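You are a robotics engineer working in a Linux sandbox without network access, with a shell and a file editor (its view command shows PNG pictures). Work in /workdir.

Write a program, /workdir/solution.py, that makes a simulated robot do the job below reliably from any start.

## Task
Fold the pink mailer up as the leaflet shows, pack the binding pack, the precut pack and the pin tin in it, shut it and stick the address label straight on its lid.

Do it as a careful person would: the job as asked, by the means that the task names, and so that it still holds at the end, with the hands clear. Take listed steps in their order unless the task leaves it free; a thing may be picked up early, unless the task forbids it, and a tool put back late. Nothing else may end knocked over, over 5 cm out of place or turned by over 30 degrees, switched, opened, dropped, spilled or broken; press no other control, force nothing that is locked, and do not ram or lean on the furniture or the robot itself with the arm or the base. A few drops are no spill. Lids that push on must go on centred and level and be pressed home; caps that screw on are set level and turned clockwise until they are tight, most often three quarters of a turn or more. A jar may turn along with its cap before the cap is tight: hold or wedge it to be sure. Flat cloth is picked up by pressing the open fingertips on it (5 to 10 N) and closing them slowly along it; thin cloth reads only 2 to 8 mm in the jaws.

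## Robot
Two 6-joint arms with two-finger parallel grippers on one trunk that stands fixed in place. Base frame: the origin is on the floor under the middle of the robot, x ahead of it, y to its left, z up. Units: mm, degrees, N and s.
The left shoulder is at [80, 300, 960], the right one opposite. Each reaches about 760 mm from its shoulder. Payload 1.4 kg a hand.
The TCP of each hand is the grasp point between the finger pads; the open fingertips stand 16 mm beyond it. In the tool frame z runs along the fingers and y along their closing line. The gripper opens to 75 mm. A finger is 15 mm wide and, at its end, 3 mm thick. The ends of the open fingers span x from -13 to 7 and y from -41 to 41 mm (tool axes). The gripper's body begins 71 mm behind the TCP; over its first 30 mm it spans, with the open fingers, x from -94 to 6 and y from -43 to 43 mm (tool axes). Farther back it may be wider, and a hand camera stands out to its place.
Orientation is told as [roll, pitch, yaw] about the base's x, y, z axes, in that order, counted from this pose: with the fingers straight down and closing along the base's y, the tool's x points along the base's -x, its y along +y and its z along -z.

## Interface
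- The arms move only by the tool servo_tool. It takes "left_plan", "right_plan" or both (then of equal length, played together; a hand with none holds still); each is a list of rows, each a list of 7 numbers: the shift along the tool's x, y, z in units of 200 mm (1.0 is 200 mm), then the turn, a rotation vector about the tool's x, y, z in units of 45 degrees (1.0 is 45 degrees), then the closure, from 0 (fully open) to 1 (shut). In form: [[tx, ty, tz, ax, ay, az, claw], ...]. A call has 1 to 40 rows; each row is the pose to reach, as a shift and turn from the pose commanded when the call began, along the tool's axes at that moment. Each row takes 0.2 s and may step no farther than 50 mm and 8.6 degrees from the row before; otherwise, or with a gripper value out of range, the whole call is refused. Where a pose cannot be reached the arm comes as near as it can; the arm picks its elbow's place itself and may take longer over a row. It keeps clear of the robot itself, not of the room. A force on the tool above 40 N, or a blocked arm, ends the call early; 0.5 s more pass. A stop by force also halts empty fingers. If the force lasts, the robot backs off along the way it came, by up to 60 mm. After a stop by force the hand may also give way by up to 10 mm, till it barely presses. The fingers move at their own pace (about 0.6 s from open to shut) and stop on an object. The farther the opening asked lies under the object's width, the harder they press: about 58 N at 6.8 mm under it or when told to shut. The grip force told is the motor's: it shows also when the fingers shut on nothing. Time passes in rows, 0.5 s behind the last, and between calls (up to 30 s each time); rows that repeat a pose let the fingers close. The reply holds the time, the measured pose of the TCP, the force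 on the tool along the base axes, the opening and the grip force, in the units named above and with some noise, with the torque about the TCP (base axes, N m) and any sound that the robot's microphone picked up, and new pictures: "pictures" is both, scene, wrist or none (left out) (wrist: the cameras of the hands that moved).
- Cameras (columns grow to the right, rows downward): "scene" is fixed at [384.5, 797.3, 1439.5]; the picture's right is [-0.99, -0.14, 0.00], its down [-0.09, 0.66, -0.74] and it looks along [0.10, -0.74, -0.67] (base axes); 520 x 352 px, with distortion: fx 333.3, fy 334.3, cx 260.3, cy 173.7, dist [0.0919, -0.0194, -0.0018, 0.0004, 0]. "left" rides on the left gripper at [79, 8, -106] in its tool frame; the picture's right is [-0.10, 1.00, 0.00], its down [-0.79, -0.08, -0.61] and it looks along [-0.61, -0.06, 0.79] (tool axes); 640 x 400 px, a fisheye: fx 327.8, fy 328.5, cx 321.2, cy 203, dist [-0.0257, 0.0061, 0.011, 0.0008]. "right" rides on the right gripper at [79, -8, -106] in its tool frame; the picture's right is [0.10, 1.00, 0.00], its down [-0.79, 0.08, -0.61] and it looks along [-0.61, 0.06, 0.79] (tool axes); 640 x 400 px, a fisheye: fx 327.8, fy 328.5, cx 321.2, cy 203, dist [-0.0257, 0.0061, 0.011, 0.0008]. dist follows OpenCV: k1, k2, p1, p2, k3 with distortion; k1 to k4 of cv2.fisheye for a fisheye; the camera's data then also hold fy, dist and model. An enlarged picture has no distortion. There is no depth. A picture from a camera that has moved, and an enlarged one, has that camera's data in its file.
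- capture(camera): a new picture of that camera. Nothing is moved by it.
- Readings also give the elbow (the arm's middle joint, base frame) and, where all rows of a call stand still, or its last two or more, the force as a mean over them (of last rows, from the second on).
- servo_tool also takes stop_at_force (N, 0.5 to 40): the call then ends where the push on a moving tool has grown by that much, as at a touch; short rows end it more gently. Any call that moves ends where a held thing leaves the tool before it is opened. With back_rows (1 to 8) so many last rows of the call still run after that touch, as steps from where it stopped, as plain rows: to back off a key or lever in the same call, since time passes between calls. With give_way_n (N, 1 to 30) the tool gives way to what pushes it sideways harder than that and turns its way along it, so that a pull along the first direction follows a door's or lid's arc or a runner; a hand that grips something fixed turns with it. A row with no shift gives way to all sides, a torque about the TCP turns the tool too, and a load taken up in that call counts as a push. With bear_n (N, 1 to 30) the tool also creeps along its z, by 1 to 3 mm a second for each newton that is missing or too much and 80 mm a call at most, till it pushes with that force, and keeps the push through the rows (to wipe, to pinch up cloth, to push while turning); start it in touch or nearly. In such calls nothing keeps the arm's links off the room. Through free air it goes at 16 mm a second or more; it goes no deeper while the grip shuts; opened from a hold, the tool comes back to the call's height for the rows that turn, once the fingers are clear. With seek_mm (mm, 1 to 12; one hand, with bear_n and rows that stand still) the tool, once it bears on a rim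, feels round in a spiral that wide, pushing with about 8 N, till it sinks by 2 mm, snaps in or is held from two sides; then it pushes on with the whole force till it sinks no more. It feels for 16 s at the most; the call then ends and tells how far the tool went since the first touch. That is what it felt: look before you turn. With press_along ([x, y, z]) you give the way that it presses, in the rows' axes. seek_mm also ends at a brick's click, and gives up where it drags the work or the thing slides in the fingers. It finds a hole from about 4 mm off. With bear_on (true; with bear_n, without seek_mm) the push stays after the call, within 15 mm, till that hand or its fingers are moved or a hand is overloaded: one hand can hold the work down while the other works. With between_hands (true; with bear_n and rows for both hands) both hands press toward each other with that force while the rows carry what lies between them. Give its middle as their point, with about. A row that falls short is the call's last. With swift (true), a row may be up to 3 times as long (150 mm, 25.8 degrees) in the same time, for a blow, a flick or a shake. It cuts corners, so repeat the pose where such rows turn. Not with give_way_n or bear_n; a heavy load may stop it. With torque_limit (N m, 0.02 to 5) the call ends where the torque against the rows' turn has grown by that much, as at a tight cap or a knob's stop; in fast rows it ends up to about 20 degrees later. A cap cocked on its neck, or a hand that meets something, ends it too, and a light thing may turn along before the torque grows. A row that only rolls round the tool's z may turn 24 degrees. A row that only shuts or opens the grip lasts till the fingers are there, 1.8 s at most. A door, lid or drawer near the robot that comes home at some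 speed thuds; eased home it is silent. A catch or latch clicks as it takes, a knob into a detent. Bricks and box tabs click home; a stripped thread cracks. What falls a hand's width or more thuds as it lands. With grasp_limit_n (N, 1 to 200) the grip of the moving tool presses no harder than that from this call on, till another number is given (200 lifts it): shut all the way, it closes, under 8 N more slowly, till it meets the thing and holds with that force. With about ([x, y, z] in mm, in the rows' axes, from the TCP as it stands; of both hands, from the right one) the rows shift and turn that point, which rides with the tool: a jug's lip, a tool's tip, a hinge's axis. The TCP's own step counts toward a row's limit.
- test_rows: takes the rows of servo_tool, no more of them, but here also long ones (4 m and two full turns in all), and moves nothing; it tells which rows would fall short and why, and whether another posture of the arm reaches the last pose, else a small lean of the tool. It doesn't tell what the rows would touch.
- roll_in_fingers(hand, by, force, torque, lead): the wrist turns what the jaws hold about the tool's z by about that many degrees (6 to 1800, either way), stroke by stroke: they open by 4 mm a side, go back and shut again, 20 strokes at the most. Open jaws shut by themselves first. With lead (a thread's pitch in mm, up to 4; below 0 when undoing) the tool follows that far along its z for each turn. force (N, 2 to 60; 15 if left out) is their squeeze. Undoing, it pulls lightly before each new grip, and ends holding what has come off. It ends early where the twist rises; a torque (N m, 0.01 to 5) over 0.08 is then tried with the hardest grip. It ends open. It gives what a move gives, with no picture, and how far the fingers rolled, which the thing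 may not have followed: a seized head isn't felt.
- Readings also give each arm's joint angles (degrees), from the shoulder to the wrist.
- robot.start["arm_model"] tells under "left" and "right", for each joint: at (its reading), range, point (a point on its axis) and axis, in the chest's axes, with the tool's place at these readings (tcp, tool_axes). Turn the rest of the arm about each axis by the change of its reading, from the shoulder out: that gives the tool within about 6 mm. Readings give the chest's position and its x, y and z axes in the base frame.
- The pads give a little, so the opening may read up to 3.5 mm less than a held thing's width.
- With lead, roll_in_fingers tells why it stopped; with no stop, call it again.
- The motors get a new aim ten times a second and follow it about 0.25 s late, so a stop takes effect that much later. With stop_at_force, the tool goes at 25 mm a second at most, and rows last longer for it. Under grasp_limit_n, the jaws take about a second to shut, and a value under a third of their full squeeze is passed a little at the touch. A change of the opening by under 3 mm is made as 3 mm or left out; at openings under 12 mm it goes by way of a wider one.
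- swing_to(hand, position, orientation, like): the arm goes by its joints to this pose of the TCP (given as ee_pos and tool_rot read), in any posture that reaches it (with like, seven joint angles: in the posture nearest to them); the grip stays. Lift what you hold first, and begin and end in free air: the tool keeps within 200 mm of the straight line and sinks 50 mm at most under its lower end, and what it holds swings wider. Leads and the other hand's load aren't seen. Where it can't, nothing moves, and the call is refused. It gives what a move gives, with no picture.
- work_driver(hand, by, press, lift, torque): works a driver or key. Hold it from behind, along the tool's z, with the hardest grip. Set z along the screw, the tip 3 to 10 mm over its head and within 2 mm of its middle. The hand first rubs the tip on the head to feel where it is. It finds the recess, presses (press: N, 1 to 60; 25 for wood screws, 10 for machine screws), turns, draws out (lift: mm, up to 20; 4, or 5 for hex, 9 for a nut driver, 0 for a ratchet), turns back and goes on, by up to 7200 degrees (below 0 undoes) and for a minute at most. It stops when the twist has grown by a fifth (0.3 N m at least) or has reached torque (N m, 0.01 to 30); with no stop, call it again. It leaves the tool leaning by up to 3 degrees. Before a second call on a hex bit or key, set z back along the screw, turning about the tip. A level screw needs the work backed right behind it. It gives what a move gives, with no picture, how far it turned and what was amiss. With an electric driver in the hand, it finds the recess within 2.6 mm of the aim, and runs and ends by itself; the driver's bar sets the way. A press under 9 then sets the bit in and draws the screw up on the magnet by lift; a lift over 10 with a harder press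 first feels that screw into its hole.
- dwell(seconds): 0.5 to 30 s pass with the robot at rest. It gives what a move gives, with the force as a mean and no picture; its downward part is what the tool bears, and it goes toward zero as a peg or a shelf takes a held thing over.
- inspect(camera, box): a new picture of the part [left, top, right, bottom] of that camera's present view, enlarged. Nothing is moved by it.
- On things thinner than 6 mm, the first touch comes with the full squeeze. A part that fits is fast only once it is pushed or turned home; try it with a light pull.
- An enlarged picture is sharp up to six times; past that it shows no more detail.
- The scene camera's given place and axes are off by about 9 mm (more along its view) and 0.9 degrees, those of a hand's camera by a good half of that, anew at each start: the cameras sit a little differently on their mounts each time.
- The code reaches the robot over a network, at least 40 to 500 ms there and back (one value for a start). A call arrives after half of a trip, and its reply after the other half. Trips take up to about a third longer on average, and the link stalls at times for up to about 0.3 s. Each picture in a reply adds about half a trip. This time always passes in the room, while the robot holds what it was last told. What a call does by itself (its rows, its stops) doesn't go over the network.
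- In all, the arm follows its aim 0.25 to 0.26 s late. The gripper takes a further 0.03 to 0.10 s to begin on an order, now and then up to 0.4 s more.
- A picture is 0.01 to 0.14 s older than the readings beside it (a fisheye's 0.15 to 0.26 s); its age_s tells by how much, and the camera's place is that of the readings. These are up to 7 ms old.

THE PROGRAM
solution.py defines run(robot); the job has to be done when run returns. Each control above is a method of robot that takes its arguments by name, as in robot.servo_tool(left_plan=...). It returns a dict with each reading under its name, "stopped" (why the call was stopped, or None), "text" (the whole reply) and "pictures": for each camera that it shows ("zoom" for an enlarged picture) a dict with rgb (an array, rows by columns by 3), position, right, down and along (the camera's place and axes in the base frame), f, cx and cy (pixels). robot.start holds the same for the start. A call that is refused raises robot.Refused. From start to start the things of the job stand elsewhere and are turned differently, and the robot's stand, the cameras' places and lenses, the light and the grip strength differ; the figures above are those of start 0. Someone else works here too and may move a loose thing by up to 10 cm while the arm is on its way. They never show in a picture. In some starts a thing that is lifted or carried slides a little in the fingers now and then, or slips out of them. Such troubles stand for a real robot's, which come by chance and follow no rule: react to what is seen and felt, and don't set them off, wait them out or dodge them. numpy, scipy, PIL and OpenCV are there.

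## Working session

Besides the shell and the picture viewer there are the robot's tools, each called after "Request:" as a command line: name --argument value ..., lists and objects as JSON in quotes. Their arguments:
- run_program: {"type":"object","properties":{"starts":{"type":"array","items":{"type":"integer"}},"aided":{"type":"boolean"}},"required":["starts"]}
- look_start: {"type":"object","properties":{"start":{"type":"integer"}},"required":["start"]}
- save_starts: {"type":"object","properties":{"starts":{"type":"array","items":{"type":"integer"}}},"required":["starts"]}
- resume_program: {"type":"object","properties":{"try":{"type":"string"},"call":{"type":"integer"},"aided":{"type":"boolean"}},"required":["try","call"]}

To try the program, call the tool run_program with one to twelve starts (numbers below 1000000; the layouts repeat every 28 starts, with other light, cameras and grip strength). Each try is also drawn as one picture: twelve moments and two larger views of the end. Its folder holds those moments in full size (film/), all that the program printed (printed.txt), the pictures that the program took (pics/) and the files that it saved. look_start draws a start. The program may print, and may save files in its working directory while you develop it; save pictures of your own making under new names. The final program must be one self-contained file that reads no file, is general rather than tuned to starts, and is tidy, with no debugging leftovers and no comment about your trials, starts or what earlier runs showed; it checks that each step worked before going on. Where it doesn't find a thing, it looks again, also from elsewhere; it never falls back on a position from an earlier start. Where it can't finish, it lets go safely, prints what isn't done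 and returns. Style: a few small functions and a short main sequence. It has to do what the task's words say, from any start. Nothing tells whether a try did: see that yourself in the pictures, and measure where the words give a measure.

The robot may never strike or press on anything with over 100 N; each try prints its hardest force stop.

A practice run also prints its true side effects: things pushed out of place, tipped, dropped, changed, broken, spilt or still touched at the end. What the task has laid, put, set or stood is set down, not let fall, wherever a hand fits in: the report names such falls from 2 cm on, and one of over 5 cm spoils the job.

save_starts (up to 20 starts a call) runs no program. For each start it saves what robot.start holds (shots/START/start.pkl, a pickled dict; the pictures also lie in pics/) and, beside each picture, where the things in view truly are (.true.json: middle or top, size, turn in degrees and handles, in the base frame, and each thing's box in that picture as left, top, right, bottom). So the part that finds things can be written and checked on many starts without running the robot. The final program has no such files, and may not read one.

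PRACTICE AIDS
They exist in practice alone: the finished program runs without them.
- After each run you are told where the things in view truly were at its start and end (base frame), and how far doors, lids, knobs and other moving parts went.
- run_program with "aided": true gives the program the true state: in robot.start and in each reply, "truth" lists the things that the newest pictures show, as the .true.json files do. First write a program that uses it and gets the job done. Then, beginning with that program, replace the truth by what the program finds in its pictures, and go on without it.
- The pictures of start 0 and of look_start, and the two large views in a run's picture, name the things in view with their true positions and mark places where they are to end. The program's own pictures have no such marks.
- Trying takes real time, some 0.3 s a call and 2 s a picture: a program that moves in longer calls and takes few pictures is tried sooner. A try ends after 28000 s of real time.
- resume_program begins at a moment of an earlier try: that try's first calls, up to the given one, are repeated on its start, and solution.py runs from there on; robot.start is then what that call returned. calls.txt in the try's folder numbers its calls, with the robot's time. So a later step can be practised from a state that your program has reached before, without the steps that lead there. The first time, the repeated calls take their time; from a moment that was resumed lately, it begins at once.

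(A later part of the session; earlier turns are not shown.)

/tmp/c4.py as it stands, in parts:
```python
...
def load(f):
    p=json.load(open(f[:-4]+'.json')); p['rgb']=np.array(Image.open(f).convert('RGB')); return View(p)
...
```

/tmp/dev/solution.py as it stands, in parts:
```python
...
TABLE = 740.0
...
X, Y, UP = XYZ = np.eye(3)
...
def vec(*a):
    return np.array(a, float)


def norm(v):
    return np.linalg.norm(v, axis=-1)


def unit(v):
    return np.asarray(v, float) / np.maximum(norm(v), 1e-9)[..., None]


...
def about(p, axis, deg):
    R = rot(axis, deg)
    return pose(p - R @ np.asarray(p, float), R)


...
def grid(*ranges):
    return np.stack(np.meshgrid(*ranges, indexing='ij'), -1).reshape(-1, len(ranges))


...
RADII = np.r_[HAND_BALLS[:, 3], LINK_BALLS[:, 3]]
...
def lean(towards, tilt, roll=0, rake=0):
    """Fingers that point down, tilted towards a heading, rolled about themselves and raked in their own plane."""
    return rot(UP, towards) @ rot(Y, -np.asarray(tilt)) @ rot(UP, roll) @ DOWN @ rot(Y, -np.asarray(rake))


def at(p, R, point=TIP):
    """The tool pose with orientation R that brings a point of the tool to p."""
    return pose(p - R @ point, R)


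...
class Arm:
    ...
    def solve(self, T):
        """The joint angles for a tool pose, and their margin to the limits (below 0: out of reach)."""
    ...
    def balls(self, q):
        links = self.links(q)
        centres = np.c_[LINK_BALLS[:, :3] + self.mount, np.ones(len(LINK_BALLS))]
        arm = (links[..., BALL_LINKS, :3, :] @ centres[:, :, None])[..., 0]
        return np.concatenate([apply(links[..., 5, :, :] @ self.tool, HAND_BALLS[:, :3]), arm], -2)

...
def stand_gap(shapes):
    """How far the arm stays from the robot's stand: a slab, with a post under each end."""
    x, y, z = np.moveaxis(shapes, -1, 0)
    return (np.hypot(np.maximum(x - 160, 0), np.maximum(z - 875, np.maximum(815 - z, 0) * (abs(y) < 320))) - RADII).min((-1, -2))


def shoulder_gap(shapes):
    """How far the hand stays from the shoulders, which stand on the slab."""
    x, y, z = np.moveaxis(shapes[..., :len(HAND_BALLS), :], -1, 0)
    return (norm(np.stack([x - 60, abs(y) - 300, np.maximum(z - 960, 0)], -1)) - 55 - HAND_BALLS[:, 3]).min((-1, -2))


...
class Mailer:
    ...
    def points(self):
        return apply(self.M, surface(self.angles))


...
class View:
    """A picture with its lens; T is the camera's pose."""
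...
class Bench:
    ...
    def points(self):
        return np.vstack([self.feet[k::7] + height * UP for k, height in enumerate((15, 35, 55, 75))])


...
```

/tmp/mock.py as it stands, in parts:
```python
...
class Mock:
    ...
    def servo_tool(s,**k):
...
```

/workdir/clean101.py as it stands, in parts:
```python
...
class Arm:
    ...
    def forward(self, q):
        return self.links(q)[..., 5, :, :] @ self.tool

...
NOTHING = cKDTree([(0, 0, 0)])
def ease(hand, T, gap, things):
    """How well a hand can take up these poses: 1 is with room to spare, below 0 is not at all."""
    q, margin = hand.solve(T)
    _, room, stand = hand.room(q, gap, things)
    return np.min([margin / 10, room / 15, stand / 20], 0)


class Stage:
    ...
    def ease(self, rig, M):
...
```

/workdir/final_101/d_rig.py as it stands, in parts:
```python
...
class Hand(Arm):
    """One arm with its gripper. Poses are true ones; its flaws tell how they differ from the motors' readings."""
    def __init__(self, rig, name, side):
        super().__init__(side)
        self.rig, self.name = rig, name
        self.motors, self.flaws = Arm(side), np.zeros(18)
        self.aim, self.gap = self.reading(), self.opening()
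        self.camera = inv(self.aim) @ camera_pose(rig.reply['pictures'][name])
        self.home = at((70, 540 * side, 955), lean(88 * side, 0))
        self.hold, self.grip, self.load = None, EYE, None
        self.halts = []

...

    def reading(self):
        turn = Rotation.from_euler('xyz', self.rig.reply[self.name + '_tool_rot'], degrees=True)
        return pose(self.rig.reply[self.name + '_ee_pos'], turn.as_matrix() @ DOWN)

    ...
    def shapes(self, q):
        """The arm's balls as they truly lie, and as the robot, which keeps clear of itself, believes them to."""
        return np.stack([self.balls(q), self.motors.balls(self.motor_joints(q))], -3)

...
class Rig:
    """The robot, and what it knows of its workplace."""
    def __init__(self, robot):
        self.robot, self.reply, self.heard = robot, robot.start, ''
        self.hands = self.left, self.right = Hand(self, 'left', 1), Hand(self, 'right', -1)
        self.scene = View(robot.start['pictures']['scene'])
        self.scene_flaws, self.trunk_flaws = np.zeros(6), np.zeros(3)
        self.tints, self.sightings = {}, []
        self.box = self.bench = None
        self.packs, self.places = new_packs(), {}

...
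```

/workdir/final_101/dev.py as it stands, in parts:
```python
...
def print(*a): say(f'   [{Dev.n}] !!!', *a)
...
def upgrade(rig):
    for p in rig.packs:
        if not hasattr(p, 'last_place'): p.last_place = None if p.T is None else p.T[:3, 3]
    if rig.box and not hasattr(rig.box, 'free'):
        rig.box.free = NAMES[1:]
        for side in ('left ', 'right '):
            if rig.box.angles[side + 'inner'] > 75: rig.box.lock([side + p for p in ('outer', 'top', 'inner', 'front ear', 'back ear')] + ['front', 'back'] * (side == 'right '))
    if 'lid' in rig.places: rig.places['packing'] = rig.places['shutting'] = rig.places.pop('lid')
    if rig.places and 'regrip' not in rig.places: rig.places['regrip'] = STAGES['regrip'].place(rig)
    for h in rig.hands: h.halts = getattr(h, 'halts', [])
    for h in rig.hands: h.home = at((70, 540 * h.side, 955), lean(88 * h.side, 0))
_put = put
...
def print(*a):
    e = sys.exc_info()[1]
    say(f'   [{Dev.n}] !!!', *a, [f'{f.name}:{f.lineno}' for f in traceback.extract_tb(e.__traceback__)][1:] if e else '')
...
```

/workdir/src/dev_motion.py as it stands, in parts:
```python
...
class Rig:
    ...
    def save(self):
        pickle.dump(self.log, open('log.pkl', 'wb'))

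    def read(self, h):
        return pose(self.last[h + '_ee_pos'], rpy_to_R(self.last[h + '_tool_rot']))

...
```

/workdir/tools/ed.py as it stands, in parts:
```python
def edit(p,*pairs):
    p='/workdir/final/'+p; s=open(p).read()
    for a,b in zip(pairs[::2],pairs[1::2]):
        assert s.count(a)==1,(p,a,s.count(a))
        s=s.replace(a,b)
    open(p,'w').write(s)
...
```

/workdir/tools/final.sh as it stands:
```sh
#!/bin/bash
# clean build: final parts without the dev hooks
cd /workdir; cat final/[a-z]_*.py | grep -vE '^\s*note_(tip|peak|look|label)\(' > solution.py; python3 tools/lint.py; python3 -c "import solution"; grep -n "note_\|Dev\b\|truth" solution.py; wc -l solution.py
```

View /workdir/view/c.png

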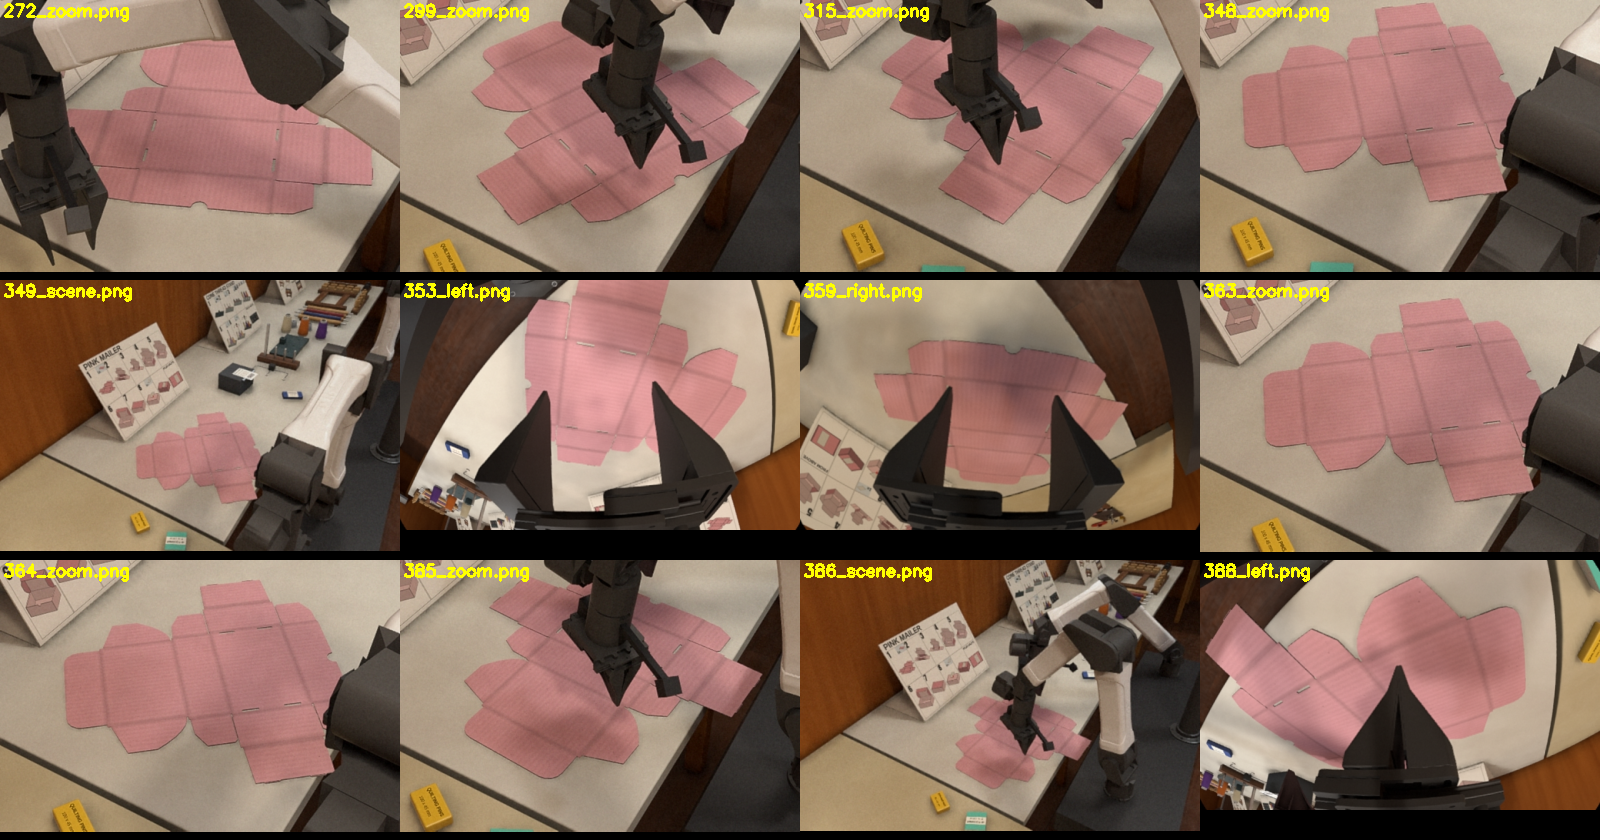

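```bash
cd /workdir && python3 - <<'E'
exec(open('tools/ed.py').read())
edit('d_rig.py',"        self.home = at((70, 540 * side, 955), lean(88 * side, 0))\n","        self.home = self.resting_place(rig.scene.T[:3, 3])\n",
"""    def reading(self):
""",'''    def resting_place(self, eye):
        """A pose beside the shoulder, swung as far back as it takes to leave a camera at eye its view of the work."""
        beside = at((70, 540 * self.side, 955), lean(88 * self.side, 0))
        poses = about(self.points[0], UP, self.side * vec(0, 15, 30, 45)) @ beside
        rays = unit(grid(range(280, 680, 40), range(-200, 300, 40), [TABLE]) - eye)
        misses = norm(np.cross(rays[:, None, None], self.balls(self.solve(poses)[0]) - eye)) - RADII
        return poses[np.maximum((misses.min(2) < 12).mean(0), 0.2).argmin()]

    def reading(self):
''',
"""        self.hands = self.left, self.right = Hand(self, 'left', 1), Hand(self, 'right', -1)
        self.scene = View(robot.start['pictures']['scene'])
""","""        self.scene = View(robot.start['pictures']['scene'])
        self.hands = self.left, self.right = Hand(self, 'left', 1), Hand(self, 'right', -1)
""")
edit('dev.py',"h.home = at((70, 540 * h.side, 955), lean(88 * h.side, 0))","h.home = h.resting_place(rig.scene.T[:3, 3])")
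E
tools/final.sh && cp solution.py clean102.py && python3 - <<'E'
import sys,glob,pickle,json; sys.path.insert(0,'/workdir')
from solution import *
np.set_printoptions(precision=0,suppress=True,linewidth=170)
class R: pass
k=0;tot=0
R.start=pickle.load(open('shots/393/start.pkl','rb')); rig=Rig(R)
eyes={}
for p in glob.glob('shots/*/pics/000_scene.json')+glob.glob('runs/*/pics/000_scene.json'):
    try: eyes[int(p.split('/')[1].split('start')[-1].split('_')[0])]=np.array(json.load(open(p))['position'])
    except Exception as e: pass
for n,eye in sorted(eyes.items()):
    tot+=1
    for h in rig.hands:
        T=h.resting_place(eye); q,m=h.solve(T)
        if q[0]>95:
            k+=1; sh=h.shapes(q)
            rays = unit(grid(range(280, 680, 40), range(-200, 300, 40), [TABLE]) - eye)
            poses = about(h.points[0], UP, h.side * vec(0, 15, 30, 45)) @ at((70, 540 * h.side, 955), lean(88 * h.side, 0))
            mi = norm(np.cross(rays[:, None, None], h.balls(h.solve(poses)[0]) - eye)) - RADII
            print(n,h.name,eye,q,round(float(m)),T[:3,3],round(stand_gap(sh)),round(shoulder_gap(sh)),100*(mi.min(2) < 12).mean(0))
print(k,tot)
E
```

```text
longest line 132
2423 solution.py
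0 199
```

```bash
cd /workdir && cat > exp/homes.py <<'E'
import sys,glob,pickle,json; sys.path.insert(0,'/workdir')
from solution import *
np.set_printoptions(precision=0,suppress=True,linewidth=170)
class R: pass
k=0;tot=0
R.start=pickle.load(open('shots/393/start.pkl','rb')); rig=Rig(R)
eyes={}
for p in glob.glob('shots/*/pics/000_scene.json')+glob.glob('runs/*/pics/000_scene.json'):
    try: eyes[int(p.split('/')[1].split('start')[-1].split('_')[0])]=np.array(json.load(open(p))['position'])
    except Exception as e: pass
for n,eye in sorted(eyes.items()):
    tot+=1
    for h in rig.hands:
        T=h.resting_place(eye); q,m=h.solve(T)
        if q[0]<-95:
            k+=1; sh=h.shapes(q)
            rays = unit(grid(range(280, 680, 40), range(-200, 300, 40), [TABLE]) - eye)
            poses = about(h.points[0], UP, h.side * vec(0, 15, 30, 45)) @ at((70, 540 * h.side, 955), lean(88 * h.side, 0))
            mi = norm(np.cross(rays[:, None, None], h.balls(h.solve(poses)[0]) - eye)) - RADII
            print(n,h.name,eye,q,round(float(m)),T[:3,3],round(stand_gap(sh)),round(shoulder_gap(sh)),100*(mi.min(2) < 12).mean(0))
print(k,tot)
E
python3 exp/homes.py
cat > solution.py <<'E'
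def run(robot):
    print(robot.start['text'])
    r = robot.dwell(seconds=0.5); print(r['text'])
    robot.capture(camera='scene'); robot.capture(camera='left'); robot.capture(camera='right')
    robot.inspect(camera='scene', box=[150, 100, 450, 330])
E
```

```text
133 left [-303. 1313. 1714.] [-103.    3.  103.   74.   90.    0.] 14 [  7. 535. 973.] 81 130 [55. 18.  2.  2.]
147 right [ -91. -875. 1550.] [-103.    3.  103.   74.   90.    0.] 14 [   7. -535.  973.] 81 130 [42.  6.  2.  0.]
189 left [ -39.  671. 1361.] [-118.    3.  103.   74.   90.    0.] 14 [-52. 514. 973.] 81 130 [100.  32.   1.   0.]
307 right [ -285. -1205.  1847.] [-103.    3.  103.   74.   90.    0.] 14 [   7. -535.  973.] 81 130 [42. 17.  6.  5.]
324 right [-336. -760. 1636.] [-133.    3.  103.   74.   90.    0.] 14 [-103. -478.  973.] 81 130 [75. 68. 58. 43.]
330 left [  40.  654. 1377.] [-103.    3.  103.   74.   90.    0.] 14 [  7. 535. 973.] 81 130 [22.  0.  0.  0.]
344 left [-195. 1251. 1741.] [-103.    3.  103.   74.   90.    0.] 14 [  7. 535. 973.] 81 130 [31.  5.  0.  0.]
369 left [-420. 1061. 1853.] [-133.    3.  103.   74.   90.    0.] 14 [-103.  478.  973.] 81 130 [65. 44. 23. 15.]
393 right [   5. -754. 1360.] [-103.    3.  103.   74.   90.    0.] 14 [   7. -535.  973.] 81 130 [78.  0.  0.  0.]
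9 199
```

Request:
resume_program --try "101_start182" --call 293

```text
start 182: the program ran to its end; ended at 621 s after 5 calls; force stops 0; side effects: swap box is still touched; swap box left inner is still touched; picture: runs/102_start182/film.png
truly, at the start (base frame, mm): pink mailer middle [495.0, 171.0, 741.0], turned -156.0 degrees; binding pack middle [401.0, -237.0, 748.0], turned 116.0 degrees; pink mailer inside top [496.0, 167.0, 742.0], turned -156.0 degrees; precut pack middle [354.0, 319.0, 748.0], turned -120.0 degrees; pin tin middle [478.0, 367.0, 748.0], turned -148.0 degrees; address label middle [523.0, -286.0, 815.0], turned -94.0 degrees; cone pin middle [410.0, -575.0, 784.0], turned -90.0 degrees; pink mailer right front ear middle [352.0, 205.0, 741.0], turned to -0.0 degrees (shut 90.0, open 0.0); cone pin middle [455.0, -575.0, 784.0], turned -90.0 degrees; thread guide middle [485.0, -478.0, 753.0], turned -180.0 degrees; pink mailer right outer wall middle [381.0, 121.0, 741.0], turned to -0.0 degrees (shut 90.0, open 0.0); pink mailer right wall top middle [350.0, 108.0, 741.0], turned to 0.0 degrees (shut 90.0, open 0.0); pink mailer front wall middle [459.0, 253.0, 741.0], turned to 0.0 degrees (shut 90.0, open 0.0); pink mailer right inner wall middle [320.0, 94.0, 741.0], turned to 0.0 degrees (shut 90.0, open 0.0); cone pin middle [500.0, -575.0, 784.0], turned -90.0 degrees; square mast middle [550.0, -575.0, 834.0], turned -90.0 degrees
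truly, at the end (base frame, mm): pink mailer middle [418.0, 113.0, 741.0], turned -50.0 degrees; binding pack middle [326.0, -329.0, 748.0], turned -152.0 degrees; pink mailer inside top [421.0, 115.0, 742.0], turned -50.0 degrees; precut pack middle [352.0, 490.0, 748.0], turned 28.0 degrees; pin tin middle [472.0, 487.0, 748.0], turned 149.0 degrees; pink mailer right outer wall middle [497.0, 17.0, 741.0], turned to 0.0 degrees (shut 90.0, open 0.0); pink mailer left inner wall middle [296.0, 259.0, 741.0], turned to 0.0 degrees (shut 90.0, open 0.0); pink mailer left wall top middle [317.0, 234.0, 741.0], turned to -0.0 degrees (shut 90.0, open 0.0); pink mailer left back ear middle [411.0, 259.0, 741.0], turned to 0.0 degrees (shut 90.0, open 0.0); pink mailer right wall top middle [518.0, -9.0, 741.0], turned to -0.0 degrees (shut 90.0, open 0.0); pink mailer left outer wall middle [338.0, 209.0, 741.0], turned to 0.0 degrees (shut 90.0, open 0.0); pink mailer right front ear middle [425.0, -33.0, 741.0], turned to 0.0 degrees (shut 90.0, open 0.0); pink mailer right back ear middle [560.0, 79.0, 741.0], turned to 0.0 degrees (shut 90.0, open 0.0); pink mailer right inner wall middle [539.0, -34.0, 741.0], turned to 0.0 degrees (shut 90.0, open 0.0); pink mailer front wall middle [349.0, 56.0, 741.0], turned to 0.0 degrees (shut 90.0, open 0.0); pink mailer back wall middle [487.0, 170.0, 741.0], turned to 0.0 degrees (shut 90.0, open 0.0)
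truly, parts that move: pink mailer right front ear turns from 90 (shut) to 0 (open) degrees: -0 at the start, -0 to -0 on the way, 0 at the end; pink mailer right outer wall turns from 90 (shut) to 0 (open) degrees: -0 at the start, -0 to -0 on the way, 0 at the end; pink mailer right wall top turns from 90 (shut) to 0 (open) degrees: 0 at the start, 0 to 0 on the way, -0 at the end; pink mailer front wall turns from 90 (shut) to 0 (open) degrees: 0 at the start, 0 to 0 on the way, 0 at the end; pink mailer right inner wall turns from 90 (shut) to 0 (open) degrees: 0 at the start, -0.1 to 0 on the way, 0 at the end; pink mailer right back ear turns from 90 (shut) to 0 (open) degrees: 0 at the start, 0 to 0 on the way, 0 at the end; pink mailer back wall turns from 90 (shut) to 0 (open) degrees: -0 at the start, -0 to -0 on the way, 0 at the end; pink mailer right lid wing turns from 90 (shut) to 0 (open) degrees: 0 at the start, 0 to 0 on the way, 0 at the end
time_s: 618.0
left_ee_pos: [339.5, 283.0, 755.5]
left_tool_rot: [9.1, -38.3, -28.0]
left_wrist_force: [4.9, -0.2, 6.6]
left_moment: [0.05, -0.18, 0.02]
left_finger_gap: 0.0
left_grip_force: 0.2
left_joint angles: [2.3, 16.7, 0.0, 161.9, -37.3, 82.9, -20.1]
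left_elbow: [156.0, 296.0, 1212.9]
right_ee_pos: [473.2, 27.0, 754.9]
right_tool_rot: [3.4, -21.0, 23.4]
right_wrist_force: [1.8, 0.9, 4.0]
right_moment: [-0.02, 0.03, 0.02]
right_finger_gap: 0.0
right_grip_force: 28.7
right_joint angles: [37.8, 59.6, 0.0, 67.3, 31.9, 91.8, 13.5]
right_elbow: [256.0, -148.0, 1094.0]
left joints allow a turn about the tool's z of: [80.0, -120.0]
right joints allow a turn about the tool's z of: [100.0, -130.0]
chest position: [0.1, 0.1, 960.0]
chest axes: [[1.0, 0.0, 0.0], [0.0, 1.0, 0.0001], [0.0, -0.0001, 1.0]]
time_s: 619.3
left_ee_pos: [339.5, 283.0, 755.4]
left_tool_rot: [9.1, -38.3, -28.0]
left_wrist_force: [5.9, -0.1, 7.5]
left_mean force: [5.21, -0.09, 6.51]
left_moment: [0.03, -0.14, 0.05]
left_finger_gap: 0.0
left_grip_force: 0.1
left_joint angles: [2.3, 16.7, 0.0, 161.9, -37.3, 82.9, -20.1]
left_elbow: [156.0, 296.0, 1212.9]
right_ee_pos: [473.2, 27.0, 754.8]
right_tool_rot: [3.4, -21.0, 23.4]
right_wrist_force: [0.2, 0.9, 3.1]
right_mean force: [0.68, 1.22, 3.3]
right_moment: [-0.04, 0.0, -0.01]
right_finger_gap: 0.0
right_grip_force: 29.1
right_joint angles: [37.8, 59.6, 0.0, 67.3, 31.9, 91.8, 13.5]
right_elbow: [256.0, -148.0, 1094.0]
chest position: [0.1, 0.1, 960.0]
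chest axes: [[1.0, 0.0, 0.0001], [0.0, 1.0, 0.0001], [-0.0001, -0.0001, 1.0]]
```

```bash
cd /workdir && cp clean102.py solution.py && ls runs/102_start182/pics | tail -12 && python3 -c "
from PIL import Image
import glob
fs=sorted(glob.glob('runs/102_start182/pics/*.png'),key=lambda f:int(f.split('/')[-1].split('_')[0]))[-4:]
M=Image.new('RGB',(1600,1100))
for i,f in enumerate(fs):
    a=Image.open(f).convert('RGB'); s=min(800/a.width,550/a.height); M.paste(a.resize((int(a.width*s),int(a.height*s))),(i%2*800,i//2*550))
M.save('view/c.png')"
```

```text
338_scene.json
338_scene.png
339_left.json
339_left.png
340_right.json
340_right.png
341_zoom.json
341_zoom.png
```

View /workdir/view/c.png

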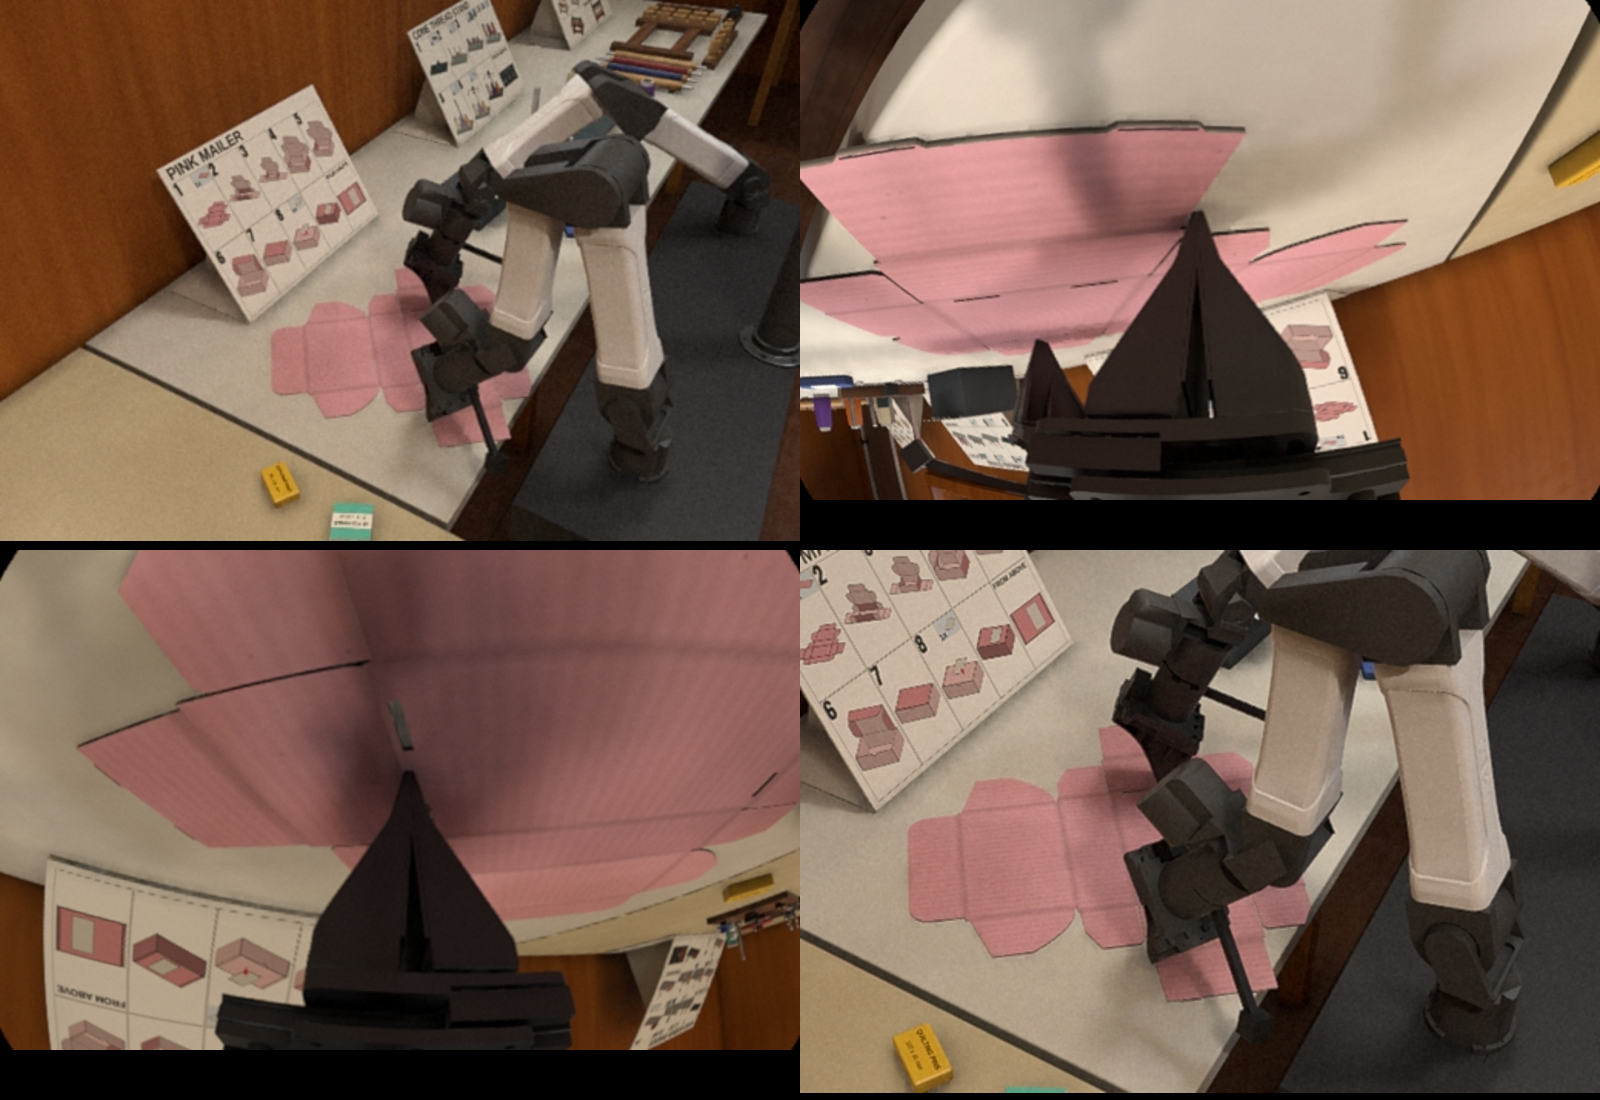

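```bash
cd /workdir; cat clean102.py > solution.py; cat >> solution.py <<'E'


def run(robot):
    def show(t, r):
        print(t, r['time_s'], r['stopped'], *[(r[h+'_ee_pos'], r[h+'_tool_rot'], r[h+'_wrist_force']) for h in ('left','right')], r['left_joint angles'], [k for k in r if 'reach' in k])
    show('start', dict(robot.start, stopped=None))
    z=[0,0,0,0,0,0,1]
    show('zero', robot.servo_tool(left_plan=[z]*2, right_plan=[z]*2))
    up=(lean(0,22).T@UP)/200
    for k in range(4):
        row=[*(up*15).tolist(),0,0,0,1]
        show('up', robot.servo_tool(left_plan=[row]*2, right_plan=[row]*2))
E
```

```text
(no output)
```

Request:
resume_program --try "101_start182" --call 293

```text
start 182: the program ran to its end; ended at 624 s after 5 calls; force stops 0; side effects: none; picture: runs/103_start182/film.png
truly, at the start (base frame, mm): pink mailer middle [495.0, 171.0, 741.0], turned -156.0 degrees; binding pack middle [401.0, -237.0, 748.0], turned 116.0 degrees; pink mailer inside top [496.0, 167.0, 742.0], turned -156.0 degrees; precut pack middle [354.0, 319.0, 748.0], turned -120.0 degrees; pin tin middle [478.0, 367.0, 748.0], turned -148.0 degrees; address label middle [523.0, -286.0, 815.0], turned -94.0 degrees; cone pin middle [410.0, -575.0, 784.0], turned -90.0 degrees; pink mailer right front ear middle [352.0, 205.0, 741.0], turned to -0.0 degrees (shut 90.0, open 0.0); cone pin middle [455.0, -575.0, 784.0], turned -90.0 degrees; thread guide middle [485.0, -478.0, 753.0], turned -180.0 degrees; pink mailer right outer wall middle [381.0, 121.0, 741.0], turned to -0.0 degrees (shut 90.0, open 0.0); pink mailer right wall top middle [350.0, 108.0, 741.0], turned to 0.0 degrees (shut 90.0, open 0.0); pink mailer front wall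 middle [459.0, 253.0, 741.0], turned to 0.0 degrees (shut 90.0, open 0.0); pink mailer right inner wall middle [320.0, 94.0, 741.0], turned to 0.0 degrees (shut 90.0, open 0.0); cone pin middle [500.0, -575.0, 784.0], turned -90.0 degrees; square mast middle [550.0, -575.0, 834.0], turned -90.0 degrees
truly, at the end (base frame, mm): pink mailer middle [404.0, 103.0, 741.0], turned -43.0 degrees; binding pack middle [326.0, -329.0, 748.0], turned -152.0 degrees; pink mailer inside top [407.0, 106.0, 742.0], turned -43.0 degrees; precut pack middle [352.0, 490.0, 748.0], turned 28.0 degrees; pin tin middle [472.0, 487.0, 748.0], turned 149.0 degrees; address label middle [523.0, -286.0, 815.0], turned -94.0 degrees; pink mailer right outer wall middle [496.0, 19.0, 741.0], turned to 0.0 degrees (shut 90.0, open 0.0); pink mailer left inner wall middle [264.0, 232.0, 741.0], turned to 0.0 degrees (shut 90.0, open 0.0); pink mailer left wall top middle [288.0, 210.0, 741.0], turned to -0.0 degrees (shut 90.0, open 0.0); pink mailer right wall top middle [520.0, -3.0, 741.0], turned to -0.0 degrees (shut 90.0, open 0.0); pink mailer right front ear middle [431.0, -41.0, 741.0], turned to 0.0 degrees (shut 90.0, open 0.0); pink mailer left back ear middle [378.0, 247.0, 741.0], turned to 0.0 degrees (shut 90.0, open 0.0); pink mailer left outer wall middle [313.0, 188.0, 741.0], turned to 0.0 degrees (shut 90.0, open 0.0); pink mailer right inner wall middle [545.0, -26.0, 741.0], turned to 0.0 degrees (shut 90.0, open 0.0); pink mailer right back ear middle [550.0, 89.0, 741.0], turned to 0.0 degrees (shut 90.0, open 0.0); pink mailer front wall middle [344.0, 38.0, 741.0], turned to 0.0 degrees (shut 90.0, open 0.0)
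truly, parts that move: pink mailer right front ear turns from 90 (shut) to 0 (open) degrees: -0 at the start, -0 to -0 on the way, 0 at the end; pink mailer right outer wall turns from 90 (shut) to 0 (open) degrees: -0 at the start, -0 to -0 on the way, 0 at the end; pink mailer right wall top turns from 90 (shut) to 0 (open) degrees: 0 at the start, 0 to 0 on the way, -0 at the end; pink mailer front wall turns from 90 (shut) to 0 (open) degrees: 0 at the start, 0 to 0 on the way, 0 at the end; pink mailer right inner wall turns from 90 (shut) to 0 (open) degrees: 0 at the start, 0 to 0 on the way, 0 at the end; pink mailer left inner wall turns from 90 (shut) to 0 (open) degrees: 0 at the start, 0 to 0 on the way, 0 at the end; pink mailer left wall top turns from 90 (shut) to 0 (open) degrees: -0 at the start, -0 to -0 on the way, -0 at the end; pink mailer left back ear turns from 90 (shut) to 0 (open) degrees: 0 at the start, 0 to 0 on the way, 0 at the end
start 618.0 None ([339.5, 283.0, 755.5], [9.1, -38.3, -28.0], [4.9, -0.2, 6.6]) ([473.2, 27.0, 754.9], [3.4, -21.0, 23.4], [1.8, 0.9, 4.0]) [2.3, 16.7, 0.0, 161.9, -37.3, 82.9, -20.1] []
zero 619.2 None ([339.5, 283.0, 755.4], [9.1, -38.3, -28.0], [5.9, -0.1, 7.5]) ([473.2, 27.0, 754.8], [3.4, -21.0, 23.4], [0.2, 0.9, 3.1]) [2.3, 16.7, 0.0, 161.9, -37.3, 82.9, -20.1] []
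up 620.4 None ([311.7, 281.8, 758.0], [5.2, -33.2, -25.8], [3.3, -0.8, 3.2]) ([468.8, 23.6, 756.0], [3.1, -19.8, 23.5], [4.9, 4.6, -1.3]) [2.5, 10.7, 0.0, 162.8, -26.3, 82.4, -19.5] []
up 621.5 None ([290.4, 281.2, 762.2], [2.5, -29.1, -25.0], [6.6, -0.5, -4.0]) ([462.0, 15.8, 761.5], [2.4, -17.3, 23.6], [0.6, 0.6, -1.3]) [2.3, 6.0, 0.0, 162.7, -16.8, 81.6, -19.9] []
up 622.7 None ([289.5, 278.9, 778.0], [2.3, -29.6, -25.6], [5.7, -0.9, -5.8]) ([464.4, 16.9, 779.5], [2.5, -17.9, 23.5], [0.8, 0.2, -0.9]) [2.5, -0.1, 0.0, 162.2, -10.4, 81.0, -20.2] []
up 623.9 None ([289.4, 278.8, 792.3], [2.2, -29.8, -25.7], [4.5, 0.2, -3.2]) ([465.0, 17.0, 793.8], [2.5, -17.8, 23.5], [5.2, 5.0, -1.5]) [2.3, -4.9, 0.0, 161.0, -4.6, 80.7, -20.4] []
```

```bash
cd /workdir && cp clean102.py solution.py && grep -n -A14 "^def ease" final/*.py && python3 - <<'E'
import sys,pickle; sys.path.insert(0,'/workdir')
from solution import *
np.set_printoptions(precision=1,suppress=True,linewidth=170)
class R: pass
R.start=pickle.load(open('shots/393/start.pkl','rb')); rig=Rig(R); h=rig.left
for x in (400,370,350,320,300,280):
    for tilt in (-3,10,22):
        T=at(vec(x,283,740),lean(-25,tilt)); q,m=h.solve(T); sh=h.shapes(q)
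        print(x,tilt,q,round(stand_gap(sh)),round(shoulder_gap(sh)),round(float(ease(h,T,0,NOTHING)),2))
for q in ([-2.3,16.7,161.9,-37.3,82.9,-20.1],[-2.3,-4.9,161,-4.6,80.7,-20.4]):
    q=np.array(q); sh=h.shapes(q); print(h.forward(q)[:3,3], stand_gap(sh), shoulder_gap(sh))
E
```

```text
final/j_plan.py:8:def ease(hand, T, gap, things):
final/j_plan.py-9-    """How well a hand can take up these poses: 1 is with room to spare, below 0 is not at all."""
final/j_plan.py-10-    q, margin = hand.solve(T)
final/j_plan.py-11-    _, room, stand = hand.room(q, gap, things)
final/j_plan.py-12-    return np.min([margin / 10, room / 15, stand / 20], 0)
final/j_plan.py-13-
final/j_plan.py-14-
final/j_plan.py-15-class Stage:
final/j_plan.py-16-    """A piece of work: the mailer's usual place for it, its shapes, and the poses that both hands take up together."""
final/j_plan.py-17-
final/j_plan.py-18-    def __init__(self, usual, shapes, pairs, rule=None):
final/j_plan.py-19-        self.usual, self.rule = vec(*usual), rule or supported
final/j_plan.py-20-        self.outline = np.vstack([placed(folded(angles), RIM_PANEL[::4], RIM[::4]) for angles in shapes])
final/j_plan.py-21-        self.pairs = pairs
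final/j_plan.py-22-
400 -3 [  5.9  42.7 100.   40.1  91.  -19.1] 123 197 4.79
400 10 [  3.6  32.8 116.4  21.5  86.4 -21.1] 124 170 5.86
400 22 [  1.   26.1 130.2   3.5  81.2 -22.4] 103 151 4.48
370 -3 [  6.4  37.8 109.3  35.8  91.  -18.6] 121 167 5.22
370 10 [  4.   28.1 124.6  17.9  86.4 -20.8] 94 141 4.7
370 22 [  1.1  21.6 137.8   0.3  81.3 -22.3] 73 121 3.65
350 -3 [  6.7  34.7 115.1  33.1  90.9 -18.2] 101 147 5.07
350 10 [  4.2  25.1 129.9  15.6  86.5 -20.5] 74 121 3.7
350 22 [  1.2  18.7 142.7  -1.6  81.3 -22.3] 53 102 2.65
320 -3 [  7.4  30.2 123.3  29.3  90.9 -17.6] 72 117 3.58
320 10 [  4.7  20.6 137.5  12.6  86.5 -20. ] 44 91 2.2
320 22 [  1.3  14.1 149.9  -4.3  81.3 -22.1] 23 73 1.15
300 -3 [  7.9  27.3 128.6  27.   90.9 -17.1] 52 97 2.58
300 10 [  5.1  17.5 142.4  10.7  86.6 -19.7] 24 71 1.2
300 22 [  1.5  10.9 154.5  -5.8  81.4 -22. ] 3 53 0.15
280 -3 [  8.5  24.4 133.7  24.8  90.9 -16.5] 32 77 1.59
280 10 [  5.5  14.4 147.2   9.   86.7 -19.2] 4 52 0.2
280 22 [  1.6   7.6 159.1  -7.   81.4 -21.9] -17 34 -0.85
[340.2 305.7 755.6] 24.21324751060334 75.44717497445208
[290.4 297.5 792.2] -15.249131849895946 37.06111810073648
```

```bash
cd /workdir && tools/final.sh && cmp solution.py clean102.py && cp -r final final_102
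```

```text
longest line 132
2423 solution.py
```

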